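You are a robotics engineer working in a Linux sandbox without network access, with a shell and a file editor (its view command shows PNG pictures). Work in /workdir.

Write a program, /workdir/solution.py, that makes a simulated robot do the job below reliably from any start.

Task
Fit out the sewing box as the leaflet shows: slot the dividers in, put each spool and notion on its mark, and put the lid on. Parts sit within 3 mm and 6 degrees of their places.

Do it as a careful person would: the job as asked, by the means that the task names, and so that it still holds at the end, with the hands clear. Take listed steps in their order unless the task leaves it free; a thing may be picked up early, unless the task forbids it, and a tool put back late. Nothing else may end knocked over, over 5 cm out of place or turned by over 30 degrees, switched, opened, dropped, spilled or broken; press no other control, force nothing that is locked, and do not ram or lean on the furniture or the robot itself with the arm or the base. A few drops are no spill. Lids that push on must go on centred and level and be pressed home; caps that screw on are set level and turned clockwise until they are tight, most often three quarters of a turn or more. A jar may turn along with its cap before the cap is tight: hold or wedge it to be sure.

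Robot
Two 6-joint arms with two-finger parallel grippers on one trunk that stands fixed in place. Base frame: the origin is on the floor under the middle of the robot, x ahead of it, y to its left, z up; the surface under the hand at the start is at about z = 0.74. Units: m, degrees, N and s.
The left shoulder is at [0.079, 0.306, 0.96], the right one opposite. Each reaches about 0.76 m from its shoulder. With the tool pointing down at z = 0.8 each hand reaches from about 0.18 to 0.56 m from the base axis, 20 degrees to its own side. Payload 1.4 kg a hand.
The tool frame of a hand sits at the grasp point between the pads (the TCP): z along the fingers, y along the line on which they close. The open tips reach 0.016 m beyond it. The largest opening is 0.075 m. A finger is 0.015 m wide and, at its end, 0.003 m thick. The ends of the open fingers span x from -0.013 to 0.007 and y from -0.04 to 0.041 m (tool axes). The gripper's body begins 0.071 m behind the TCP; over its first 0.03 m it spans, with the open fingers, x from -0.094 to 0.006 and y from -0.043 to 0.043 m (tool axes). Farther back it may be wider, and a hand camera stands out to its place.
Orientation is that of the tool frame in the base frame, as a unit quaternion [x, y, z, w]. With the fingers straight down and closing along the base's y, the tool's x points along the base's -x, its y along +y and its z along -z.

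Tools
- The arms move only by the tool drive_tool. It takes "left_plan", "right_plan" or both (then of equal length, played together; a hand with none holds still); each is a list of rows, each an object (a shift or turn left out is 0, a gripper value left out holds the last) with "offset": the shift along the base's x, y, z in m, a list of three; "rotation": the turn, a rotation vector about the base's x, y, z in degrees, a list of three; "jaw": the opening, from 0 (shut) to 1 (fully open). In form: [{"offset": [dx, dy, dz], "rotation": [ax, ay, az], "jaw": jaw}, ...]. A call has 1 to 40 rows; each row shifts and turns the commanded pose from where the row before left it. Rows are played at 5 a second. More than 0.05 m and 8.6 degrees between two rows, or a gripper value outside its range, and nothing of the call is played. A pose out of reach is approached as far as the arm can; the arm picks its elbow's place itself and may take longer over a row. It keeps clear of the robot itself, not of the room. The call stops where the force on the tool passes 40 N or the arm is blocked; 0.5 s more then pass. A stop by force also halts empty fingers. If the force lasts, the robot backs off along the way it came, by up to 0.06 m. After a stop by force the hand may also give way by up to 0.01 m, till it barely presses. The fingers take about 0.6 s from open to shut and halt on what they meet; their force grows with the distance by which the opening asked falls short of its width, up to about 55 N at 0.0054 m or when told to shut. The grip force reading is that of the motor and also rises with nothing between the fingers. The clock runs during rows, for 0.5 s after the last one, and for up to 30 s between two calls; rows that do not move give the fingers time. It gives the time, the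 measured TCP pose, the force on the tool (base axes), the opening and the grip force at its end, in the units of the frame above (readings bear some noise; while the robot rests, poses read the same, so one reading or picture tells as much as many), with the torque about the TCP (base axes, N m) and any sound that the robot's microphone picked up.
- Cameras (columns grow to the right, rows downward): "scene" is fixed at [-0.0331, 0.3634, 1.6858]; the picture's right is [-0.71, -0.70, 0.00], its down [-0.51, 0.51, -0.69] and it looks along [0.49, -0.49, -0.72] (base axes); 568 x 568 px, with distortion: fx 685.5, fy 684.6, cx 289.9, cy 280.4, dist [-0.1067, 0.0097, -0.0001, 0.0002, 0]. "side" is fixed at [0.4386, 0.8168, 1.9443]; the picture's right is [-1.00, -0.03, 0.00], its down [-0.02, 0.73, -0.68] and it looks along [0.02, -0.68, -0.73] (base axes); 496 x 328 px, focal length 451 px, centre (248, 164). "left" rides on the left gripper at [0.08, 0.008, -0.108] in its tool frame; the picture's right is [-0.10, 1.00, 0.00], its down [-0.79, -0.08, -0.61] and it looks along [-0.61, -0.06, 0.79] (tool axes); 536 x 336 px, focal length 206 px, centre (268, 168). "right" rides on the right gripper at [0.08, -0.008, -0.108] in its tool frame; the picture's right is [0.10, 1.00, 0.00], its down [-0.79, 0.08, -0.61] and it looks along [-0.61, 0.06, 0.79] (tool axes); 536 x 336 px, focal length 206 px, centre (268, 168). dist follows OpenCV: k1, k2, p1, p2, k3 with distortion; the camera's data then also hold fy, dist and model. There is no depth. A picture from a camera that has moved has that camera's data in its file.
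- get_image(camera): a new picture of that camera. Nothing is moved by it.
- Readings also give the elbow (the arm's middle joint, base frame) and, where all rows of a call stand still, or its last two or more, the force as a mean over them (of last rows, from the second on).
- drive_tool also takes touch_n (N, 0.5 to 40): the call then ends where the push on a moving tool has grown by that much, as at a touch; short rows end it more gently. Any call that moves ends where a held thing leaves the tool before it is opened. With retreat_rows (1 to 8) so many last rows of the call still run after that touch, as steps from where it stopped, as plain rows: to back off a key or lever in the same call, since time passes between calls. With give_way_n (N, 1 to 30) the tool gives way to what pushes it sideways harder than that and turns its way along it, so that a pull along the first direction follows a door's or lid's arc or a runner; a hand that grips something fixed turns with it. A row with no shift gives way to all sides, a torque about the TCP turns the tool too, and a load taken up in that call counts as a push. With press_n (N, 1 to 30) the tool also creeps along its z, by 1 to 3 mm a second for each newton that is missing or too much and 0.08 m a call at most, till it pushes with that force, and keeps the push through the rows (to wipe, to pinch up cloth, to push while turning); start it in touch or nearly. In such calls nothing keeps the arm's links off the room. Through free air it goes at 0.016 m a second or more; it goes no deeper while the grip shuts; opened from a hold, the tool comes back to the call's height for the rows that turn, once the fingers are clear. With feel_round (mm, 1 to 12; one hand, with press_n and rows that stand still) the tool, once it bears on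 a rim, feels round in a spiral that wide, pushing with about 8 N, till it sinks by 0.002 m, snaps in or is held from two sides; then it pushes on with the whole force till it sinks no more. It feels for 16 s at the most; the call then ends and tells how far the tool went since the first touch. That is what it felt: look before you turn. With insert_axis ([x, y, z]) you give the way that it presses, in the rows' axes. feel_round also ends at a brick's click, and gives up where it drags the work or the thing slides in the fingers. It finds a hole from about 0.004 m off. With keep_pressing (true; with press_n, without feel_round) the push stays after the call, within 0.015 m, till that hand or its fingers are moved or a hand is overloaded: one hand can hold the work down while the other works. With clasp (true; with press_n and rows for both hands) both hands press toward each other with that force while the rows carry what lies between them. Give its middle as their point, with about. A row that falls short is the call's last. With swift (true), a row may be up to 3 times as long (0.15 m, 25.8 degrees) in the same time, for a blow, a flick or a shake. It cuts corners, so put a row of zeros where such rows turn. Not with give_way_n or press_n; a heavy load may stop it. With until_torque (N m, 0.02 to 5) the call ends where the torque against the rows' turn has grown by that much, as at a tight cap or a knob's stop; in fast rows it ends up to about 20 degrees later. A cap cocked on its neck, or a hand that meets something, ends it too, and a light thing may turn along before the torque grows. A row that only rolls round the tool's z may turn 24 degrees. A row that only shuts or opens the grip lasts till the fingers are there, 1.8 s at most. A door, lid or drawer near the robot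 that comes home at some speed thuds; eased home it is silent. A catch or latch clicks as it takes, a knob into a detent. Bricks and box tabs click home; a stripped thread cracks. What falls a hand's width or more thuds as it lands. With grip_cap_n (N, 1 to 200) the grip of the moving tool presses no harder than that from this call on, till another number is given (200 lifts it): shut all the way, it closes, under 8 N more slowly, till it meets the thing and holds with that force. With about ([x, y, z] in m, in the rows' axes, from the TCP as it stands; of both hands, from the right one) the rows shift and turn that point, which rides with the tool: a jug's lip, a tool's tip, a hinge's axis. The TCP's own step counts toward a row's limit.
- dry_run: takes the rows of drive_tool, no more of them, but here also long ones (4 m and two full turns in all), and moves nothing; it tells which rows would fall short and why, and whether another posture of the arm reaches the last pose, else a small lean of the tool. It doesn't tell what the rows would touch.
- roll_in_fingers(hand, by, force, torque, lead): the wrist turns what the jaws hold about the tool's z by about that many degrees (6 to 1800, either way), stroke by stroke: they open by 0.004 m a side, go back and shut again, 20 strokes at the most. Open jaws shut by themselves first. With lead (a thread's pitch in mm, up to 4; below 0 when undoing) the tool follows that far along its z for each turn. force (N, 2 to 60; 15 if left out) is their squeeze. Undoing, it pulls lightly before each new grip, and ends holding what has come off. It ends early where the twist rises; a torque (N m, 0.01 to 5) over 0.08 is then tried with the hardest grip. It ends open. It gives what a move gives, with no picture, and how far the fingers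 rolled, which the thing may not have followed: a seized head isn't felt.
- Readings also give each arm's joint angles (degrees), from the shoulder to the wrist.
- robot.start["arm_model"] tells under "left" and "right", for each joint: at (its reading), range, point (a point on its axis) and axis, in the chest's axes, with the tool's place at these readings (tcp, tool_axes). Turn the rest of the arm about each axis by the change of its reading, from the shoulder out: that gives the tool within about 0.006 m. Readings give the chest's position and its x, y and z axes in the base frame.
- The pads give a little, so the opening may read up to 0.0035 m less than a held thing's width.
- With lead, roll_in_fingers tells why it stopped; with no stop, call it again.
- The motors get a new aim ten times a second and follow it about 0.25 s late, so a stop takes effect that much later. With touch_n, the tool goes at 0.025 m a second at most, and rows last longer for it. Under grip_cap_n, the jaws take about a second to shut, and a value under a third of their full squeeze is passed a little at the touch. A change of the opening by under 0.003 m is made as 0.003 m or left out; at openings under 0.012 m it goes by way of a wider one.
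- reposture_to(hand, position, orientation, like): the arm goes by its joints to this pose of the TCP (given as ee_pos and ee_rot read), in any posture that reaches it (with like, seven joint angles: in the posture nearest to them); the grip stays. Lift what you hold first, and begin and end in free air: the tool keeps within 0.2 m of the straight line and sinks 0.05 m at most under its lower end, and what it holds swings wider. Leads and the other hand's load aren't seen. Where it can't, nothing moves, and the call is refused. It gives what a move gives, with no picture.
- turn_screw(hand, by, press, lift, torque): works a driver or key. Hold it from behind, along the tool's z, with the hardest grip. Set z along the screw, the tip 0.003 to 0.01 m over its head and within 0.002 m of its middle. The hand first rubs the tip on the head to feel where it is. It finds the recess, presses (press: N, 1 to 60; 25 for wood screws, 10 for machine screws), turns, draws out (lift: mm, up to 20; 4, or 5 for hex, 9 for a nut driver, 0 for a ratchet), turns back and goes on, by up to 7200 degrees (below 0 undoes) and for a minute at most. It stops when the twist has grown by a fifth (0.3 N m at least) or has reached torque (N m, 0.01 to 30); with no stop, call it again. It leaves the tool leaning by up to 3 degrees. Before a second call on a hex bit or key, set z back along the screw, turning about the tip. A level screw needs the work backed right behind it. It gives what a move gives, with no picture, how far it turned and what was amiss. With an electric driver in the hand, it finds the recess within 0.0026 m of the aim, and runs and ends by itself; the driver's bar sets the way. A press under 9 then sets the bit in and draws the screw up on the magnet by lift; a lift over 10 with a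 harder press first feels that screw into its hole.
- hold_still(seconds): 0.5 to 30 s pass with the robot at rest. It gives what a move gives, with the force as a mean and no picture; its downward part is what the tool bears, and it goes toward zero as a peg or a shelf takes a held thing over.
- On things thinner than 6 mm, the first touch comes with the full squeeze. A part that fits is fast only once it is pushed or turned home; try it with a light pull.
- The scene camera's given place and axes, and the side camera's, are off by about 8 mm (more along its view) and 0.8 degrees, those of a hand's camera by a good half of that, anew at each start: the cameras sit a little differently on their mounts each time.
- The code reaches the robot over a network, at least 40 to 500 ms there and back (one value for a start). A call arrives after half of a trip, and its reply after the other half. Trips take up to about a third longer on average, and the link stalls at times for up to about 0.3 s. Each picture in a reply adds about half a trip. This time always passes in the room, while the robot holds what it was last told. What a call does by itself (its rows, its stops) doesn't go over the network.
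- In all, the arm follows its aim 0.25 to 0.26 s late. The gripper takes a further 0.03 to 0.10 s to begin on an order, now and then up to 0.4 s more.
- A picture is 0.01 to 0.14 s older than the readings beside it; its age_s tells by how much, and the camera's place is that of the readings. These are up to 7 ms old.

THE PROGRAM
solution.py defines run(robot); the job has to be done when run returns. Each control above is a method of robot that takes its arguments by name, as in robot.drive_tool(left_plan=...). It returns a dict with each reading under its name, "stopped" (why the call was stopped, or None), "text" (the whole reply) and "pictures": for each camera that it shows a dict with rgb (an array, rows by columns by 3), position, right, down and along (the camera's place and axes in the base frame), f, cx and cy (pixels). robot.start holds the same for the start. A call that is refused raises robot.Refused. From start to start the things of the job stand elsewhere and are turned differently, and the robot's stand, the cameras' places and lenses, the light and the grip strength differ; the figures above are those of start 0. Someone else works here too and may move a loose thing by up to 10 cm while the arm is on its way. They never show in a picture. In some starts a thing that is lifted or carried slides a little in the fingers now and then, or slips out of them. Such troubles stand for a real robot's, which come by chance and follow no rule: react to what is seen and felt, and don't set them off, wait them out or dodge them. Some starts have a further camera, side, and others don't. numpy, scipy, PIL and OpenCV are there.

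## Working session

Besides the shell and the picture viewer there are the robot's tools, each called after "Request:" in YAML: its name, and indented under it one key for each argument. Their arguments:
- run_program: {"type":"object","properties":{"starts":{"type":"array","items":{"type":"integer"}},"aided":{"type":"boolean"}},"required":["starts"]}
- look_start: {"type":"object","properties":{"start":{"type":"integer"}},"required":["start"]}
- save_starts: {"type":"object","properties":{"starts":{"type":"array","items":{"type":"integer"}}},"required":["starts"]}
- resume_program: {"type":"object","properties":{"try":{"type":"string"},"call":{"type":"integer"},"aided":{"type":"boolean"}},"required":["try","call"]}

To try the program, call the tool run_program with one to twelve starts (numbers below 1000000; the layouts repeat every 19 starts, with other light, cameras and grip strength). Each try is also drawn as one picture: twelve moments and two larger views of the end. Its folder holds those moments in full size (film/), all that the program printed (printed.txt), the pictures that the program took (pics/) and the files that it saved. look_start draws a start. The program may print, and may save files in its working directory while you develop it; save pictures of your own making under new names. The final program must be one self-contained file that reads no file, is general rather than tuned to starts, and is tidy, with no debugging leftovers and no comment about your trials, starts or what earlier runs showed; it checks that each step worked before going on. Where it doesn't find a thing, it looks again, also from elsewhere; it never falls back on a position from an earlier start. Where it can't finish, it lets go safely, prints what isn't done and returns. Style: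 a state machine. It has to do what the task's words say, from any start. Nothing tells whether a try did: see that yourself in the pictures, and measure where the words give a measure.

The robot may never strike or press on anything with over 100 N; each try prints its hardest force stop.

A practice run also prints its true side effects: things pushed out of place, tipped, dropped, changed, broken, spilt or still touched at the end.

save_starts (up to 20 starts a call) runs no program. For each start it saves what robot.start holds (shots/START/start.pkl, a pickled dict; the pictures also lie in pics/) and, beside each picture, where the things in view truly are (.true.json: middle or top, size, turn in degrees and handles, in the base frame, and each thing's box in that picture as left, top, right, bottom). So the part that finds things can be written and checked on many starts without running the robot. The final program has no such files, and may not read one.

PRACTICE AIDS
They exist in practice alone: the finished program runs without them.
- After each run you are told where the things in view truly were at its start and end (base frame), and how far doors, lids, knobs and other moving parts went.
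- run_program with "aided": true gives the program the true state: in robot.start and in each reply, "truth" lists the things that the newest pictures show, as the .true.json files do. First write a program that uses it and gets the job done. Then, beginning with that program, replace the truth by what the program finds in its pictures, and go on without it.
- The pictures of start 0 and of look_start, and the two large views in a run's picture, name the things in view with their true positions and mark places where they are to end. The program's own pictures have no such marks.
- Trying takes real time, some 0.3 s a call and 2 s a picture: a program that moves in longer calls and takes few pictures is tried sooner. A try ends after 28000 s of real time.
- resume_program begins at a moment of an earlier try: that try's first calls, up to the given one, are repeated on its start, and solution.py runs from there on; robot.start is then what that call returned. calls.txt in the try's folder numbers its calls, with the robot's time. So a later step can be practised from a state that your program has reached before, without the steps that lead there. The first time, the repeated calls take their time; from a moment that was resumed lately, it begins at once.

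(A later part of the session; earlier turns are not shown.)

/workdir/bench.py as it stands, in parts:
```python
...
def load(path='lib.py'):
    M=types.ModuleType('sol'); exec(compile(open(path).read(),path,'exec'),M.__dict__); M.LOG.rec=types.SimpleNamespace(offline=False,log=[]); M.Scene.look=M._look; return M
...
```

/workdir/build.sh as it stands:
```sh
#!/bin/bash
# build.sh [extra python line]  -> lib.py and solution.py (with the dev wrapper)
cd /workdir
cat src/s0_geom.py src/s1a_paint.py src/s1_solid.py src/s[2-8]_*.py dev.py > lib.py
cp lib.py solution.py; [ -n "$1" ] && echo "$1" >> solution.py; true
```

Request:
run_program:
  starts: [230,231,232,233,234,235,236,237,238,239]

```text
start 230: the program ran to its end; ended at 995 s after 454 calls; force stops 0; side effects: none; picture: runs/035_start230/film.png
truly, at the start (base frame, m): sewing box middle [0.588, -0.128, 0.766], turned -90.0 degrees; long divider middle [0.588, 0.06, 0.766], turned 0.0 degrees; short divider middle [0.588, 0.102, 0.766], turned 0.0 degrees; short divider middle [0.588, 0.144, 0.766], turned 0.0 degrees; teal wooden spool middle [0.329, -0.16, 0.762], turned 108.0 degrees; blue wooden spool middle [0.344, 0.256, 0.762], turned 148.0 degrees; pink wooden spool middle [0.481, 0.259, 0.77], turned 69.0 degrees; yellow wooden spool middle [0.484, -0.106, 0.77], turned -110.0 degrees; brass thimble middle [0.456, -0.339, 0.76], turned -2.0 degrees; needle case middle [0.486, 0.105, 0.771], turned -145.0 degrees; red pincushion middle [0.414, 0.157, 0.769], turned 30.0 degrees; rolled measuring tape middle [0.389, -0.162, 0.757], turned 152.0 degrees; safety pin tin middle [0.407, -0.342, 0.769], turned -118.0 degrees; sewing box lid middle [0.626, -0.499,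 0.775], turned -175.0 degrees; green project board middle [0.548, -0.128, 0.744], turned -90.0 degrees; divider holder middle [0.588, 0.102, 0.754], turned -90.0 degrees
truly, at the end (base frame, m): sewing box middle [0.307, 0.001, 0.758], turned -90.0 degrees; long divider middle [0.307, 0.001, 0.76], turned -90.0 degrees; short divider middle [0.307, 0.037, 0.76], turned 0.0 degrees; short divider middle [0.307, -0.035, 0.76], turned 0.0 degrees; teal wooden spool middle [0.341, 0.088, 0.768], turned 177.0 degrees; blue wooden spool middle [0.341, 0.057, 0.768], turned 60.0 degrees; pink wooden spool middle [0.34, 0.018, 0.768], turned -17.0 degrees; yellow wooden spool middle [0.341, -0.014, 0.768], turned -63.0 degrees; brass thimble middle [0.342, -0.055, 0.758], turned 95.0 degrees; needle case middle [0.34, -0.086, 0.769], turned 169.0 degrees; red pincushion middle [0.273, 0.073, 0.767], turned 46.0 degrees; rolled measuring tape middle [0.273, 0.001, 0.755], turned -132.0 degrees; safety pin tin middle [0.274, -0.069, 0.767], turned -78.0 degrees; sewing box lid middle [0.307, 0.001, 0.794], turned -90.0 degrees; caddy middle [0.46, 0.656, 0.771], turned -90.0 degrees; green project board middle [0.548, -0.128, 0.744], turned -90.0 degrees
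The sewing box is fitted out and closed.

start 231: the program ran to its end; ended at 1185 s after 596 calls; force stops 0; side effects: none; picture: runs/035_start231/film.png
truly, at the start (base frame, m): sewing box middle [0.638, -0.228, 0.766], turned -90.0 degrees; long divider middle [0.638, -0.04, 0.766], turned 0.0 degrees; short divider middle [0.638, 0.002, 0.766], turned 0.0 degrees; short divider middle [0.638, 0.044, 0.766], turned 0.0 degrees; teal wooden spool middle [0.465, -0.265, 0.77], turned 31.0 degrees; blue wooden spool middle [0.386, -0.237, 0.762], turned 41.0 degrees; pink wooden spool middle [0.416, 0.159, 0.754], turned 92.0 degrees; yellow wooden spool middle [0.407, 0.099, 0.754], turned -86.0 degrees; brass thimble middle [0.384, -0.328, 0.752], turned -94.0 degrees; needle case middle [0.388, -0.293, 0.763], turned 162.0 degrees; red pincushion middle [0.453, -0.068, 0.769], turned 127.0 degrees; rolled measuring tape middle [0.427, -0.463, 0.754], turned -22.0 degrees; safety pin tin middle [0.474, -0.386, 0.769], turned 89.0 degrees; sewing box lid middle [0.651, -0.607, 0.776], turned 135.0 degrees; green project board middle [0.598, -0.228, 0.744], turned -90.0 degrees; caddy middle [0.51, 0.556, 0.771], turned -90.0 degrees
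truly, at the end (base frame, m): sewing box middle [0.326, 0.002, 0.758], turned -90.0 degrees; long divider middle [0.326, 0.003, 0.76], turned 90.0 degrees; short divider middle [0.326, 0.038, 0.76], turned 0.0 degrees; short divider middle [0.326, -0.034, 0.76], turned 0.0 degrees; teal wooden spool middle [0.361, 0.09, 0.768], turned 117.0 degrees; blue wooden spool middle [0.361, 0.058, 0.768], turned 102.0 degrees; pink wooden spool middle [0.36, 0.018, 0.768], turned -34.0 degrees; yellow wooden spool middle [0.361, -0.013, 0.768], turned -159.0 degrees; needle case middle [0.361, -0.086, 0.769], turned -119.0 degrees; red pincushion middle [0.292, 0.074, 0.767], turned 53.0 degrees; rolled measuring tape middle [0.293, 0.002, 0.755], turned 99.0 degrees; safety pin tin middle [0.292, -0.068, 0.767], turned 142.0 degrees; sewing box lid middle [0.327, 0.003, 0.794], turned -90.0 degrees; caddy middle [0.51, 0.556, 0.771], turned -90.0 degrees; green project board middle [0.598, -0.228, 0.744], turned -90.0 degrees
The pink spool slipped out of the fingers.
The pink spool slipped out of the fingers.
The sewing box is fitted out and closed.

start 232: the program ran to its end; ended at 1009 s after 527 calls; force stops 0; side effects: none; picture: runs/035_start232/film.png
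truly, at the start (base frame, m): sewing box middle [0.588, -0.178, 0.766], turned -90.0 degrees; long divider middle [0.588, 0.01, 0.766], turned 0.0 degrees; short divider middle [0.588, 0.052, 0.766], turned 0.0 degrees; short divider middle [0.588, 0.094, 0.766], turned 0.0 degrees; teal wooden spool middle [0.472, -0.153, 0.77], turned -140.0 degrees; blue wooden spool middle [0.364, 0.186, 0.754], turned -2.0 degrees; pink wooden spool middle [0.491, 0.158, 0.77], turned 68.0 degrees; yellow wooden spool middle [0.356, -0.106, 0.762], turned -33.0 degrees; brass thimble middle [0.403, -0.22, 0.76], turned -166.0 degrees; needle case middle [0.418, -0.444, 0.771], turned 162.0 degrees; red pincushion middle [0.278, -0.147, 0.761], turned 167.0 degrees; rolled measuring tape middle [0.48, -0.209, 0.757], turned 11.0 degrees; safety pin tin middle [0.294, -0.25, 0.761], turned -155.0 degrees; sewing box lid middle [0.667, -0.536, 0.774], turned -161.0 degrees; green project board middle [0.548, -0.178, 0.744], turned -90.0 degrees; caddy middle [0.46, 0.606, 0.771], turned -90.0 degrees
truly, at the end (base frame, m): sewing box middle [0.311, 0.018, 0.758], turned -90.0 degrees; long divider middle [0.311, 0.018, 0.76], turned -90.0 degrees; short divider middle [0.311, 0.054, 0.76], turned 0.0 degrees; short divider middle [0.31, -0.018, 0.76], turned 0.0 degrees; teal wooden spool middle [0.346, 0.106, 0.768], turned -76.0 degrees; blue wooden spool middle [0.345, 0.074, 0.768], turned -161.0 degrees; pink wooden spool middle [0.345, 0.034, 0.768], turned 3.0 degrees; yellow wooden spool middle [0.345, 0.002, 0.768], turned 8.0 degrees; red pincushion middle [0.277, 0.09, 0.767], turned 121.0 degrees; rolled measuring tape middle [0.278, 0.018, 0.755], turned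 86.0 degrees; safety pin tin middle [0.277, -0.053, 0.767], turned -115.0 degrees; sewing box lid middle [0.311, 0.019, 0.794], turned -90.0 degrees; caddy middle [0.46, 0.606, 0.771], turned -90.0 degrees; green project board middle [0.548, -0.178, 0.744], turned -90.0 degrees
The sewing box is fitted out and closed.

start 233: the program ran to its end; ended at 1249 s after 544 calls; force stops 0; side effects: none; picture: runs/035_start233/film.png
truly, at the start (base frame, m): sewing box middle [0.588, -0.128, 0.766], turned -90.0 degrees; long divider middle [0.588, 0.06, 0.766], turned 0.0 degrees; short divider middle [0.588, 0.102, 0.766], turned 0.0 degrees; short divider middle [0.588, 0.144, 0.766], turned 0.0 degrees; teal wooden spool middle [0.443, 0.147, 0.77], turned -52.0 degrees; blue wooden spool middle [0.479, 0.288, 0.762], turned -4.0 degrees; pink wooden spool middle [0.348, 0.053, 0.762], turned 164.0 degrees; yellow wooden spool middle [0.487, 0.005, 0.77], turned 93.0 degrees; brass thimble middle [0.357, 0.136, 0.752], turned -92.0 degrees; needle case middle [0.291, -0.063, 0.763], turned -70.0 degrees; red pincushion middle [0.483, 0.217, 0.769], turned -90.0 degrees; rolled measuring tape middle [0.338, -0.181, 0.749], turned -61.0 degrees; safety pin tin middle [0.419, -0.297, 0.769], turned 58.0 degrees; sewing box lid middle [0.576, -0.454, 0.776], turned 110.0 degrees; green project board middle [0.548, -0.128, 0.744], turned -90.0 degrees; caddy middle [0.46, 0.656, 0.771], turned -90.0 degrees
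truly, at the end (base frame, m): sewing box middle [0.311, -0.014, 0.758], turned -90.0 degrees; long divider middle [0.312, -0.014, 0.76], turned -90.0 degrees; short divider middle [0.312, 0.022, 0.76], turned 0.0 degrees; short divider middle [0.311, -0.049, 0.76], turned 0.0 degrees; teal wooden spool middle [0.346, 0.074, 0.768], turned -128.0 degrees; blue wooden spool middle [0.346, 0.042, 0.768], turned -89.0 degrees; pink wooden spool middle [0.345, 0.003, 0.768], turned 108.0 degrees; yellow wooden spool middle [0.345, -0.03, 0.768], turned 143.0 degrees; brass thimble middle [0.345, -0.07, 0.758], turned -151.0 degrees; needle case middle [0.344, -0.101, 0.769], turned -59.0 degrees; red pincushion middle [0.279, 0.058, 0.767], turned -86.0 degrees; rolled measuring tape middle [0.276, -0.015, 0.755], turned -1.0 degrees; safety pin tin middle [0.278, -0.084, 0.767], turned 99.0 degrees; sewing box lid middle [0.312, -0.013, 0.794], turned -90.0 degrees; caddy middle [0.46, 0.656, 0.771], turned -90.0 degrees; green project board middle [0.548, -0.128, 0.744], turned -90.0 degrees
The pin tin slipped out of the fingers.
The sewing box is fitted out and closed.

start 234: the program ran to its end; ended at 1232 s after 589 calls; force stops 0; side effects: none; picture: runs/035_start234/film.png
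truly, at the start (base frame, m): sewing box middle [0.647, -0.21, 0.766], turned 66.0 degrees; long divider middle [0.638, 0.01, 0.766], turned 0.0 degrees; short divider middle [0.638, 0.052, 0.766], turned 0.0 degrees; short divider middle [0.638, 0.094, 0.766], turned 0.0 degrees; teal wooden spool middle [0.409, 0.091, 0.754], turned -94.0 degrees; blue wooden spool middle [0.41, 0.147, 0.754], turned -85.0 degrees; pink wooden spool middle [0.408, 0.02, 0.762], turned 39.0 degrees; yellow wooden spool middle [0.369, -0.097, 0.762], turned -5.0 degrees; brass thimble middle [0.398, -0.333, 0.752], turned 83.0 degrees; needle case middle [0.536, 0.095, 0.771], turned 151.0 degrees; red pincushion middle [0.48, -0.103, 0.769], turned -167.0 degrees; rolled measuring tape middle [0.454, -0.418, 0.757], turned 90.0 degrees; safety pin tin middle [0.389, -0.176, 0.761], turned -141.0 degrees; sewing box lid middle [0.636, -0.538, 0.776], turned 163.0 degrees; green project board middle [0.598, -0.178, 0.744], turned -90.0 degrees; caddy middle [0.51, 0.606, 0.771], turned -90.0 degrees
truly, at the end (base frame, m): sewing box middle [0.301, -0.012, 0.758], turned 91.0 degrees; long divider middle [0.301, -0.012, 0.76], turned -89.0 degrees; short divider middle [0.302, -0.049, 0.76], turned 1.0 degrees; short divider middle [0.3, 0.023, 0.76], turned 1.0 degrees; teal wooden spool middle [0.269, -0.101, 0.768], turned -98.0 degrees; blue wooden spool middle [0.268, -0.067, 0.768], turned -64.0 degrees; pink wooden spool middle [0.267, -0.029, 0.768], turned -11.0 degrees; yellow wooden spool middle [0.267, 0.003, 0.768], turned 51.0 degrees; brass thimble middle [0.266, 0.043, 0.758], turned -178.0 degrees; needle case middle [0.266, 0.075, 0.769], turned 103.0 degrees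; red pincushion middle [0.337, -0.084, 0.767], turned -159.0 degrees; rolled measuring tape middle [0.336, -0.012, 0.755], turned 99.0 degrees; sewing box lid middle [0.302, -0.012, 0.794], turned -89.0 degrees; caddy middle [0.51, 0.606, 0.771], turned -90.0 degrees; green project board middle [0.598, -0.178, 0.744], turned -90.0 degrees
The sewing box is fitted out and closed.

start 235: the program ran to its end; ended at 1197 s after 634 calls; force stops 0; side effects: none; picture: runs/035_start235/film.png
truly, at the start (base frame, m): sewing box middle [0.638, -0.128, 0.766], turned -90.0 degrees; long divider middle [0.638, 0.06, 0.766], turned 0.0 degrees; short divider middle [0.638, 0.102, 0.766], turned 0.0 degrees; short divider middle [0.638, 0.144, 0.766], turned 0.0 degrees; teal wooden spool middle [0.527, -0.214, 0.77], turned -68.0 degrees; blue wooden spool middle [0.449, 0.145, 0.77], turned 106.0 degrees; pink wooden spool middle [0.352, -0.035, 0.762], turned -82.0 degrees; yellow wooden spool middle [0.477, 0.039, 0.77], turned -46.0 degrees; brass thimble middle [0.413, -0.029, 0.752], turned -97.0 degrees; needle case middle [0.409, -0.243, 0.763], turned 156.0 degrees; red pincushion middle [0.531, 0.27, 0.769], turned 117.0 degrees; rolled measuring tape middle [0.349, -0.158, 0.749], turned 62.0 degrees; safety pin tin middle [0.427, -0.111, 0.766], turned 120.0 degrees; sewing box lid middle [0.647, -0.467, 0.776], turned 166.0 degrees; green project board middle [0.598, -0.128, 0.744], turned -90.0 degrees; divider holder middle [0.638, 0.102, 0.754], turned -90.0 degrees
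truly, at the end (base frame, m): sewing box middle [0.314, -0.001, 0.758], turned 90.0 degrees; long divider middle [0.314, -0.001, 0.76], turned -90.0 degrees; short divider middle [0.313, -0.037, 0.76], turned 0.0 degrees; short divider middle [0.314, 0.035, 0.76], turned 0.0 degrees; teal wooden spool middle [0.279, -0.088, 0.768], turned 27.0 degrees; blue wooden spool middle [0.279, -0.055, 0.768], turned 57.0 degrees; pink wooden spool middle [0.279, -0.016, 0.768], turned -28.0 degrees; yellow wooden spool middle [0.28, 0.017, 0.768], turned -86.0 degrees; brass thimble middle [0.28, 0.056, 0.758], turned -15.0 degrees; red pincushion middle [0.346, -0.072, 0.767], turned 128.0 degrees; rolled measuring tape middle [0.347, -0.001, 0.755], turned 45.0 degrees; sewing box lid middle [0.314, 0.0, 0.794], turned -90.0 degrees
The pin tin slipped out of the fingers.
The pin tin slipped out of the fingers.
The sewing box is fitted out and closed.

start 236: the program ran to its end; ended at 1333 s after 635 calls; force stops 0; side effects: none; picture: runs/035_start236/film.png
truly, at the start (base frame, m): sewing box middle [0.588, -0.078, 0.766], turned -90.0 degrees; long divider middle [0.588, 0.11, 0.766], turned 0.0 degrees; short divider middle [0.588, 0.152, 0.766], turned 0.0 degrees; short divider middle [0.588, 0.194, 0.766], turned 0.0 degrees; teal wooden spool middle [0.425, -0.051, 0.77], turned -177.0 degrees; blue wooden spool middle [0.471, 0.174, 0.77], turned 59.0 degrees; pink wooden spool middle [0.302, 0.117, 0.762], turned 154.0 degrees; yellow wooden spool middle [0.476, -0.1, 0.77], turned 146.0 degrees; brass thimble middle [0.424, 0.248, 0.76], turned -161.0 degrees; needle case middle [0.403, -0.092, 0.771], turned 115.0 degrees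; red pincushion middle [0.492, 0.339, 0.765], turned 170.0 degrees; rolled measuring tape middle [0.41, -0.149, 0.757], turned 42.0 degrees; safety pin tin middle [0.438, -0.229, 0.769], turned -54.0 degrees; sewing box lid middle [0.496, -0.384, 0.776], turned -176.0 degrees; green project board middle [0.548, -0.078, 0.744], turned -90.0 degrees; caddy middle [0.46, 0.706, 0.771], turned -90.0 degrees
truly, at the end (base frame, m): sewing box middle [0.302, -0.001, 0.758], turned -90.0 degrees; long divider middle [0.302, -0.002, 0.76], turned -90.0 degrees; short divider middle [0.301, 0.034, 0.76], turned 0.0 degrees; short divider middle [0.302, -0.038, 0.76], turned 0.0 degrees; teal wooden spool middle [0.336, 0.085, 0.768], turned 150.0 degrees; blue wooden spool middle [0.336, 0.054, 0.768], turned -8.0 degrees; pink wooden spool middle [0.336, 0.015, 0.768], turned 107.0 degrees; yellow wooden spool middle [0.336, -0.017, 0.768], turned -148.0 degrees; brass thimble middle [0.336, -0.057, 0.758], turned 124.0 degrees; needle case middle [0.335, -0.089, 0.769], turned 137.0 degrees; red pincushion middle [0.267, 0.07, 0.767], turned 142.0 degrees; rolled measuring tape middle [0.269, -0.001, 0.755], turned 119.0 degrees; safety pin tin middle [0.269, -0.073, 0.767], turned 6.0 degrees; sewing box lid middle [0.302, -0.001, 0.794], turned -90.0 degrees; divider holder middle [0.589, 0.152, 0.754], turned -87.0 degrees; caddy middle [0.46, 0.706, 0.771], turned -90.0 degrees
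The pincushion slipped out of the fingers.
The lid slipped out of the fingers.
The sewing box is fitted out and closed.

start 237: the program ran to its end; ended at 1224 s after 647 calls; force stops 0; side effects: none; picture: runs/035_start237/film.png
truly, at the start (base frame, m): sewing box middle [0.588, -0.028, 0.766], turned -90.0 degrees; long divider middle [0.588, 0.16, 0.766], turned 0.0 degrees; short divider middle [0.588, 0.202, 0.766], turned 0.0 degrees; short divider middle [0.588, 0.244, 0.766], turned 0.0 degrees; teal wooden spool middle [0.362, 0.144, 0.762], turned 100.0 degrees; blue wooden spool middle [0.393, 0.036, 0.77], turned -57.0 degrees; pink wooden spool middle [0.471, 0.072, 0.77], turned -28.0 degrees; yellow wooden spool middle [0.476, 0.321, 0.77], turned 168.0 degrees; brass thimble middle [0.475, 0.011, 0.76], turned 158.0 degrees; needle case middle [0.482, -0.192, 0.771], turned -113.0 degrees; red pincushion middle [0.37, 0.297, 0.765], turned 54.0 degrees; rolled measuring tape middle [0.273, 0.082, 0.749], turned 141.0 degrees; safety pin tin middle [0.363, -0.061, 0.761], turned 118.0 degrees; sewing box lid middle [0.581, -0.389, 0.776], turned 20.0 degrees; green project board middle [0.548, -0.028, 0.744], turned -90.0 degrees; caddy middle [0.46, 0.756, 0.771], turned -90.0 degrees
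truly, at the end (base frame, m): sewing box middle [0.31, -0.014, 0.758], turned -89.0 degrees; long divider middle [0.31, -0.015, 0.76], turned -89.0 degrees; short divider middle [0.616, 0.212, 0.763], turned 10.0 degrees; short divider middle [0.311, -0.05, 0.76], turned 1.0 degrees; teal wooden spool middle [0.343, 0.074, 0.768], turned 21.0 degrees; blue wooden spool middle [0.344, 0.042, 0.768], turned -120.0 degrees; pink wooden spool middle [0.344, 0.003, 0.768], turned -40.0 degrees; yellow wooden spool middle [0.345, -0.03, 0.768], turned 87.0 degrees; brass thimble middle [0.345, -0.069, 0.758], turned 111.0 degrees; needle case middle [0.345, -0.101, 0.769], turned -70.0 degrees; red pincushion middle [0.275, 0.057, 0.767], turned 61.0 degrees; rolled measuring tape middle [0.277, -0.015, 0.755], turned 79.0 degrees; safety pin tin middle [0.278, -0.086, 0.767], turned 129.0 degrees; sewing box lid middle [0.581, -0.389, 0.776], turned 20.0 degrees; divider holder middle [0.59, 0.196, 0.754], turned -79.0 degrees
The first short divider slipped out of the fingers.
The teal spool slipped out of the fingers.
Not done: first short divider, lid

start 238: the program ran to its end; ended at 1047 s after 558 calls; force stops 0; side effects: none; picture: runs/035_start238/film.png
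truly, at the start (base frame, m): sewing box middle [0.6, -0.142, 0.766], turned 96.0 degrees; long divider middle [0.588, 0.06, 0.766], turned 0.0 degrees; short divider middle [0.588, 0.102, 0.766], turned 0.0 degrees; short divider middle [0.588, 0.144, 0.766], turned 0.0 degrees; teal wooden spool middle [0.458, -0.017, 0.77], turned -104.0 degrees; blue wooden spool middle [0.26, 0.011, 0.762], turned 84.0 degrees; pink wooden spool middle [0.447, 0.043, 0.77], turned 136.0 degrees; yellow wooden spool middle [0.338, -0.204, 0.762], turned 133.0 degrees; brass thimble middle [0.402, -0.311, 0.76], turned 140.0 degrees; needle case middle [0.451, -0.22, 0.771], turned 25.0 degrees; red pincushion middle [0.403, 0.205, 0.769], turned -76.0 degrees; rolled measuring tape middle [0.386, -0.042, 0.755], turned -131.0 degrees; safety pin tin middle [0.491, -0.309, 0.769], turned 171.0 degrees; sewing box lid middle [0.596, -0.509, 0.776], turned 82.0 degrees; green project board middle [0.548, -0.128, 0.744], turned -90.0 degrees; caddy middle [0.46, 0.656, 0.771], turned -90.0 degrees
truly, at the end (base frame, m): sewing box middle [0.31, 0.006, 0.758], turned 90.0 degrees; long divider middle [0.31, 0.006, 0.76], turned -90.0 degrees; short divider middle [0.31, -0.03, 0.76], turned 0.0 degrees; short divider middle [0.31, 0.041, 0.76], turned 0.0 degrees; teal wooden spool middle [0.276, -0.083, 0.768], turned -149.0 degrees; pink wooden spool middle [0.277, -0.011, 0.768], turned 87.0 degrees; yellow wooden spool middle [0.276, 0.022, 0.768], turned -154.0 degrees; red pincushion middle [0.345, -0.066, 0.767], turned -95.0 degrees; safety pin tin middle [0.343, 0.077, 0.767], turned -154.0 degrees; sewing box lid middle [0.311, 0.006, 0.794], turned 90.0 degrees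; caddy middle [0.46, 0.656, 0.771], turned -90.0 degrees; green project board middle [0.548, -0.128, 0.744], turned -90.0 degrees
The sewing box is fitted out and closed.

start 239: the program ran to its end; ended at 1026 s after 509 calls; force stops 0; side effects: none; picture: runs/035_start239/film.png
truly, at the start (base frame, m): sewing box middle [0.628, -0.217, 0.766], turned -95.0 degrees; long divider middle [0.588, 0.06, 0.766], turned 0.0 degrees; short divider middle [0.588, 0.102, 0.766], turned 0.0 degrees; short divider middle [0.588, 0.144, 0.766], turned 0.0 degrees; teal wooden spool middle [0.489, -0.033, 0.77], turned -117.0 degrees; blue wooden spool middle [0.342, -0.044, 0.762], turned -54.0 degrees; pink wooden spool middle [0.464, 0.301, 0.762], turned 97.0 degrees; yellow wooden spool middle [0.329, -0.12, 0.762], turned 38.0 degrees; brass thimble middle [0.432, 0.131, 0.76], turned -132.0 degrees; needle case middle [0.343, -0.23, 0.763], turned 84.0 degrees; red pincushion middle [0.415, 0.039, 0.769], turned -171.0 degrees; rolled measuring tape middle [0.473, -0.172, 0.757], turned -123.0 degrees; safety pin tin middle [0.431, -0.336, 0.769], turned -105.0 degrees; sewing box lid middle [0.627, -0.492, 0.775], turned 15.0 degrees; green project board middle [0.548, -0.128, 0.744], turned -90.0 degrees; caddy middle [0.46, 0.656, 0.771], turned -90.0 degrees
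truly, at the end (base frame, m): sewing box middle [0.31, 0.03, 0.758], turned -90.0 degrees; long divider middle [0.31, 0.03, 0.76], turned -90.0 degrees; short divider middle [0.31, 0.066, 0.76], turned 0.0 degrees; short divider middle [0.309, -0.005, 0.76], turned 0.0 degrees; teal wooden spool middle [0.345, 0.117, 0.768], turned -63.0 degrees; blue wooden spool middle [0.345, 0.085, 0.768], turned -19.0 degrees; pink wooden spool middle [0.344, 0.046, 0.768], turned 12.0 degrees; yellow wooden spool middle [0.343, 0.014, 0.768], turned 97.0 degrees; brass thimble middle [0.343, -0.027, 0.758], turned 166.0 degrees; needle case middle [0.343, -0.058, 0.769], turned 133.0 degrees; red pincushion middle [0.276, 0.102, 0.767], turned -118.0 degrees; rolled measuring tape middle [0.277, 0.029, 0.755], turned -54.0 degrees; safety pin tin middle [0.277, -0.041, 0.767], turned -7.0 degrees; sewing box lid middle [0.31, 0.031, 0.794], turned 90.0 degrees; caddy middle [0.46, 0.656, 0.771], turned -90.0 degrees; green project board middle [0.548, -0.128, 0.744], turned -90.0 degrees
The sewing box is fitted out and closed.
```

```bash
cd /workdir; cp solution.py old/final_035.py; ls runs/035_start237; ls runs/035_start237/pics | wc -l; ls runs/035_start237/pics | head -4; cat runs/035_start237/printed.txt; sed -n '85,200p' runs/035_start237/calls.txt | cut -c1-110 | awk 'NR<8'; grep -n "left the tool" runs/035_start237/calls.txt | cut -c1-160
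```

```text
calls.txt
film
film.png
pics
printed.txt
solution.py
462
000_left.json
000_left.png
000_right.json
000_right.png
The first short divider slipped out of the fingers.
The teal spool slipped out of the fingers.
Not done: first short divider, lid
85 173.7 s get_image
86 175.5 s drive_tool
87 175.6 s get_image
88 177.8 s drive_tool
89 180.2 s drive_tool
90 182.9 s drive_tool
91 183.0 s get_image
```

View /workdir/runs/035_start237/film.png

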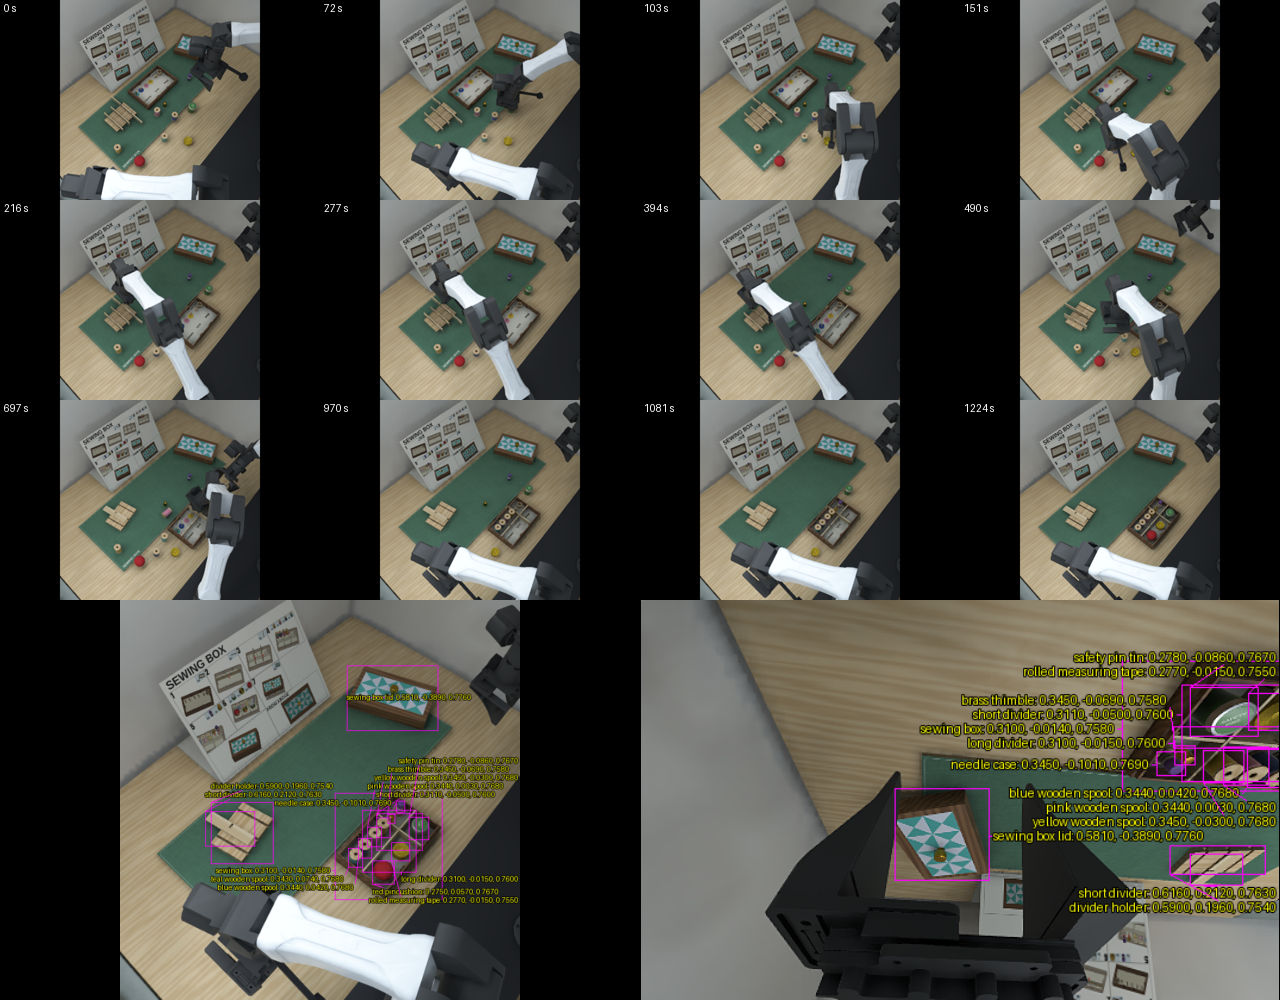

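```bash
cd /workdir; ls runs/035_start231/pics | tail -30 | tr '\n' ' '; tail -50 runs/035_start231/calls.txt | awk '{printf "%s:%s ",$1,substr($4,1,3)}'; cat runs/035_start231/pics/$(ls runs/035_start231/pics | grep json | tail -1) | head -c 700
```

```text
606_right.json 606_right.png 608_right.json 608_right.png 615_right.json 615_right.png 620_right.json 620_right.png 621_left.json 621_left.png 626_right.json 626_right.png 627_left.json 627_left.png 632_right.json 632_right.png 633_left.json 633_left.png 635_right.json 635_right.png 636_left.json 636_left.png 638_right.json 638_right.png 639_left.json 639_left.png 644_right.json 644_right.png 645_left.json 645_left.png 547:get 548:dri 549:get 550:dri 551:get 552:dri 553:dri 554:get 555:dri 556:get 557:dri 558:get 559:dri 560:dri 561:dri 562:dri 563:dri 564:dri 565:get 566:dri 567:dri 568:dri 569:get 570:get 571:dri 572:dri 573:dri 574:dri 575:get 576:get 577:dri 578:dri 579:dri 580:dri 581:get 582:get 583:dri 584:get 585:get 586:dri 587:get 588:get 589:dri 590:dri 591:dri 592:dri 593:get 594:get 595:dri 596:dri {"position": [0.5761, 0.1575, 0.8504], "right": [0.8946, -0.4045, 0.1899], "down": [-0.218, -0.0243, 0.9756], "along": [-0.3901, -0.9142, -0.1099], "f": 206.4, "cx": 268.0, "cy": 168.0, "age_s": 0.037}
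```

```bash
cd /workdir; cat > review_pics.py <<'E'
import sys,glob,json,numpy as np,cv2,re
tiles=[]
for run in sys.argv[1:]:
    F=sorted(glob.glob(f'runs/{run}/pics/*_right.json'),key=lambda f:int(f.split('/')[-1].split('_')[0]))
    pick=None
    for f in F[-16:]:
        d=json.load(open(f)); p=d['position']
        if abs(p[2]-0.943)<0.015 and p[0]<0.33 and abs(d['along'][2]+0.79)<0.06 and abs(d['along'][1])<0.2 and pick is None: pick=f
    for f in F[-14:]:
        d=json.load(open(f)); p=d['position']
        if abs(p[2]-0.943)<0.015 and p[0]<0.33 and abs(d['along'][2]+0.79)<0.06 and abs(d['along'][1])<0.2: pick=f
    im=cv2.imread(pick.replace('.json','.png'))[0:230,110:430]; im=cv2.resize(im,None,fx=1.5,fy=1.5,interpolation=cv2.INTER_CUBIC)
    cv2.putText(im,run[-3:]+' '+pick.split('/')[-1][:3],(4,16),0,.55,(0,0,255),2); tiles.append(im)
while len(tiles)%3: tiles.append(0*tiles[0])
cv2.imwrite('v/a.png',np.vstack([np.hstack(tiles[i:i+3]) for i in range(0,len(tiles),3)]))
E
python review_pics.py 035_start23{0,1,2,3,4,5,6,8,9}
```

```text
Traceback (most recent call last):
  File "/workdir/review_pics.py", line 12, in <module>
    im=cv2.imread(pick.replace('.json','.png'))[0:230,110:430]; im=cv2.resize(im,None,fx=1.5,fy=1.5,interpolation=cv2.INTER_CUBIC)
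                  ^^^^^^^^^^^^
AttributeError: 'NoneType' object has no attribute 'replace'
```

View /workdir/v/a.png

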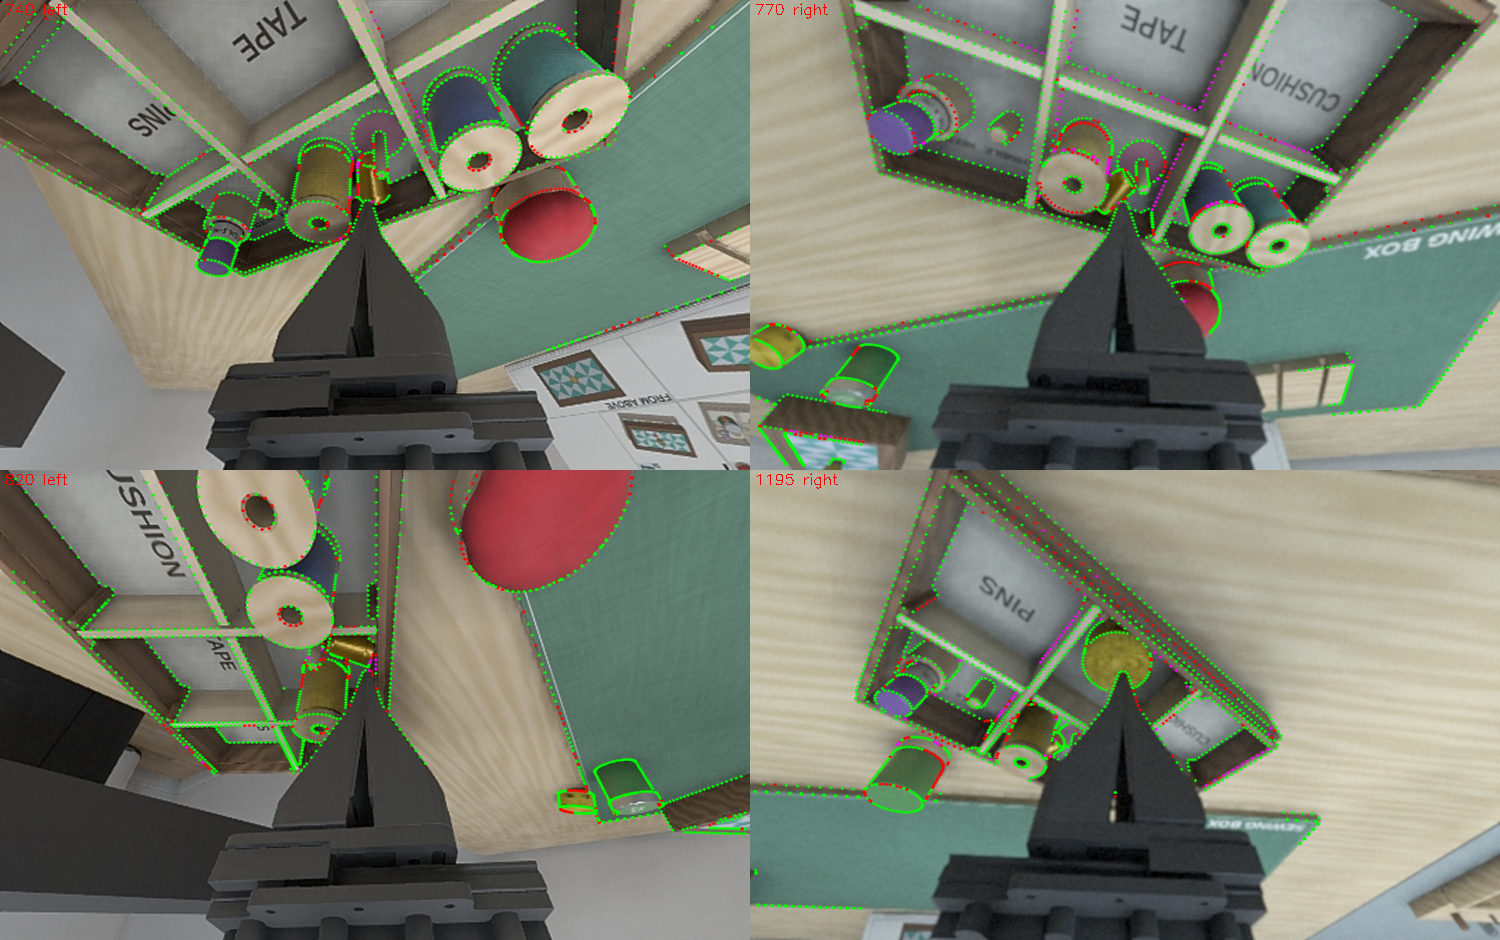

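```bash
cd /workdir; cat > review_pics.py <<'E'
import sys,glob,json,numpy as np,cv2,re
tiles=[]
for run in sys.argv[1:]:
    F=sorted(glob.glob(f'runs/{run}/pics/*_right.json'),key=lambda f:int(f.split('/')[-1].split('_')[0]))
    D=[json.load(open(f)) for f in F]
    hd=lambda d: np.degrees(np.arctan2(d['along'][1],d['along'][0]))
    high=lambda d: abs(d['position'][2]-0.943)<0.03 and abs(d['along'][2]+0.79)<0.1
    K=[k for k in range(len(D)-1) if high(D[k]) and high(D[k+1]) and abs(hd(D[k+1])-hd(D[k])-70)<10]
    pick=F[K[-1]]
    im=cv2.imread(pick.replace('.json','.png'))[20:250,110:430]; im=cv2.resize(im,None,fx=1.5,fy=1.5,interpolation=cv2.INTER_CUBIC)
    cv2.putText(im,run[-3:]+' '+pick.split('/')[-1][:3],(4,16),0,.55,(0,0,255),2); tiles.append(im)
while len(tiles)%3: tiles.append(0*tiles[0])
cv2.imwrite('v/b.png',np.vstack([np.hstack(tiles[i:i+3]) for i in range(0,len(tiles),3)]))
E
python review_pics.py 035_start23{0,1,2,3,4,5,6,8,9} && echo ok
```

```text
ok
```

View /workdir/v/b.png

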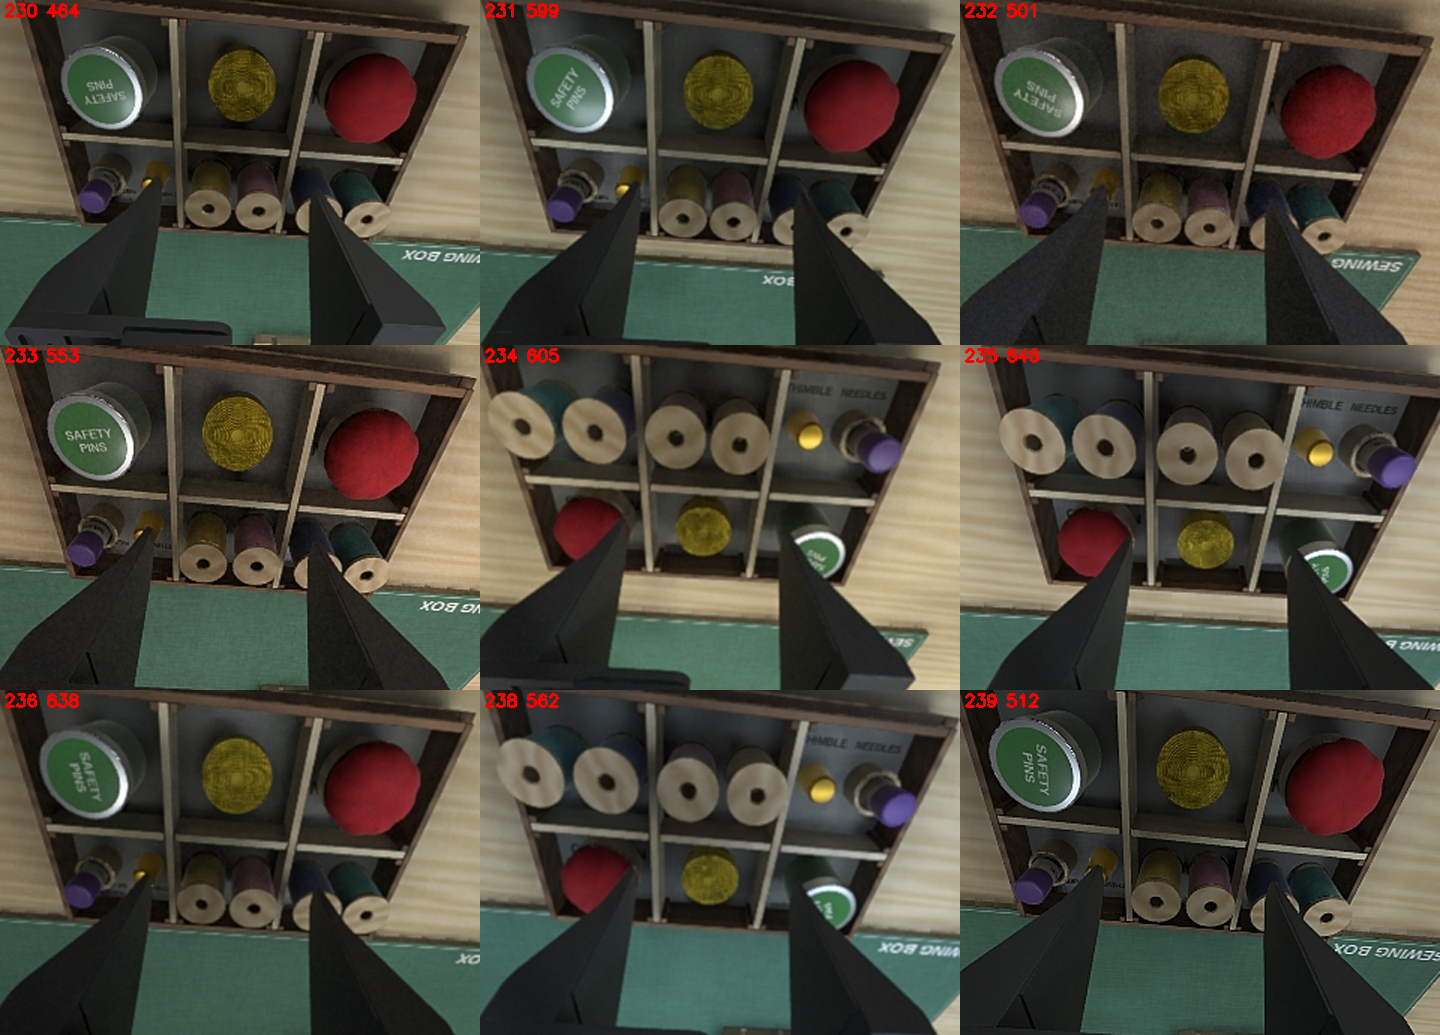

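```bash
cd /workdir; ./build.sh "def STOP(job,st): return st is State.APPROACH and job.move.final and job.move.thing in job.scene.small"; cat hook_drop.py; grep -n "^RACK\|^FULL_RACK\|^def rack\|^def divider\|^LONG_DIV\|^SHORT_DIV" -A7 lib.py | head -50
```

```text
_st=Rig.steer
_N=Counter()
def _steer(s,arm,pose,speed=12.):
    r=_st(s,arm,pose,speed)
    th=arm.held
    if speed==WHEN.get(th and th.name) and not _N[th.name]:
        _N[th.name]+=1; LOG('   FORCED DROP',th.name); _st(s,arm,frame(arm.pose()[:3,3]+(0,ASIDE[th.name][0],0),about(0,ASIDE[th.name][1]*DEG)@arm.pose()[:3,:3])); s.jaws(arm,30); s.jaws(arm,0)
    return r
Rig.steer=_steer
def STOP(job,st):
    if st is State.CHOOSE:
        LOG('   believed',[(d.name[:6],d.local is not None and (d.centre(),round(yaw_of(d.pose())/DEG),round(lean_of(d.pose())/DEG),d.pose()[:3,2].round(1))) for d in job.scene.dividers if d in job.todo and _N[d.name]])
    return len(LOG.rec.log)>520 or not any(d in job.todo for d in job.scene.dividers)
372:def divider(half, notches, notch_z):
373-    """A slat with bevelled lower corners, of which only `notch_z` is left at the notches."""
374-    cuts = [-half + 2] + [x + d for x in notches for d in (-2.7, 2.7)] + [half - 2]
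375-    hulls = [block(cuts[k:k + 2], (-2, 2), notch_z if k % 2 else (0, 28), 'beech')
376-             for k in range(len(cuts) - 1)]
377-    for s in (-1, 1):
378-        end = [(half - 2, 0), (half, 2), (half, 28), (half - 2, 28)]
379-        hulls.append(([(s * x, y, z) for x, z in end for y in (-2, 2)], 'beech'))
--
383:def rack(rows):
384-    """The holder with dividers in it, given as (half length, place)."""
385-    return Solid([block((-45, 45), (-65, 65), (0, 13), 'beech')]
386-                 + [block((-half, half), (y - 2, y + 2), (4, 32), 'beech') for half, y in rows], step=5)
387-
388-
389-def spool(colour):
390-    return Solid(cones=turned([
--
420:RACK_ROWS = ((104.5, -42), (64.5, 0), (64.5, 42))
421:RACK, FULL_RACK = rack(()), rack(RACK_ROWS)
422-LID = Solid([block((-113, 113), (-73, 73), (0, 34.9), 'walnut'),
423-             block((-100.2, 100.2), (-50.1, 50.1), (34.9, 35), 'patch')],
424-            turned([(35, 45, 7.7, 7.7, 'brass'), (45, 56, 11.7, 11.7, 'brass')]), step=5)
425:LONG_DIVIDER = divider(104.5, (-CROSS_X, CROSS_X), (0, 13.6))
426:SHORT_DIVIDER = divider(64.5, (0,), (14.6, 28))
427-NEEDLE_CASE = Solid(cones=turned([(0, 20.8, 7.5, 7.5, 'purple'), (20.8, 32, 8.2, 8.2, 'white'),
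428-                                  (32, 46.4, 8.2, 8.2, 'purple')]), step=2.5)
429-THIMBLE = Solid(cones=turned([(0, 20.8, 9.2, 7.4, 'brass'), (20.8, 23.3, 7.4, 6, 'brass')]), step=2.5)
430-TIN = Solid(cones=turned([(0, 33.4, 18.4, 18.4, 'green'), (33.4, 42.9, 19.5, 19.5, 'steel'),
431-                          (42.9, 42.95, 16.4, 16.4, 'green')]), step=3)
432-TAPE = Solid(cones=turned([(0, 19, 19, 19, 'tape')]), step=3)
433-CUSHION = Solid(cones=turned([(0, 17.5, 22.4, 22.4, 'beech'), (17.5, 24, 21.7, 23.7, 'red'),
```

Request:
run_program:
  starts: [237]
  aided: true

```text
start 237: the program ran to its end; ended at 430 s after 210 calls; force stops 0; side effects: none; picture: runs/036_start237/film.png
truly, at the start (base frame, m): sewing box middle [0.588, -0.028, 0.766], turned -90.0 degrees; long divider middle [0.588, 0.16, 0.766], turned 0.0 degrees; short divider middle [0.588, 0.202, 0.766], turned 0.0 degrees; short divider middle [0.588, 0.244, 0.766], turned 0.0 degrees; teal wooden spool middle [0.362, 0.144, 0.762], turned 100.0 degrees; blue wooden spool middle [0.393, 0.036, 0.77], turned -57.0 degrees; pink wooden spool middle [0.471, 0.072, 0.77], turned -28.0 degrees; yellow wooden spool middle [0.476, 0.321, 0.77], turned 168.0 degrees; brass thimble middle [0.475, 0.011, 0.76], turned 158.0 degrees; needle case middle [0.482, -0.192, 0.771], turned -113.0 degrees; red pincushion middle [0.37, 0.297, 0.765], turned 54.0 degrees; rolled measuring tape middle [0.273, 0.082, 0.749], turned 141.0 degrees; safety pin tin middle [0.363, -0.061, 0.761], turned 118.0 degrees; sewing box lid middle [0.581, -0.389, 0.776], turned 20.0 degrees; green project board middle [0.548, -0.028, 0.744], turned -90.0 degrees; caddy middle [0.46,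 0.756, 0.771], turned -90.0 degrees
truly, at the end (base frame, m): sewing box middle [0.308, -0.001, 0.758], turned -90.0 degrees; long divider middle [0.308, 0.0, 0.76], turned -90.0 degrees; short divider middle [0.308, 0.035, 0.76], turned 1.0 degrees; short divider middle [0.308, -0.036, 0.76], turned 1.0 degrees; teal wooden spool middle [0.365, 0.199, 0.762], turned 99.0 degrees; blue wooden spool middle [0.422, 0.22, 0.77], turned -51.0 degrees; pink wooden spool middle [0.471, 0.072, 0.77], turned -29.0 degrees; yellow wooden spool middle [0.476, 0.321, 0.77], turned 168.0 degrees; brass thimble middle [0.475, 0.011, 0.76], turned 158.0 degrees; needle case middle [0.482, -0.192, 0.771], turned -113.0 degrees; red pincushion middle [0.37, 0.297, 0.765], turned 54.0 degrees; rolled measuring tape middle [0.284, 0.16, 0.749], turned 124.0 degrees; safety pin tin middle [0.363, -0.199, 0.762], turned 106.0 degrees; sewing box lid middle [0.581, -0.389, 0.776], turned 20.0 degrees; green project board middle [0.548, -0.028, 0.744], turned -90.0 degrees; divider holder middle [0.588, 0.202, 0.754], turned -90.0 degrees
```

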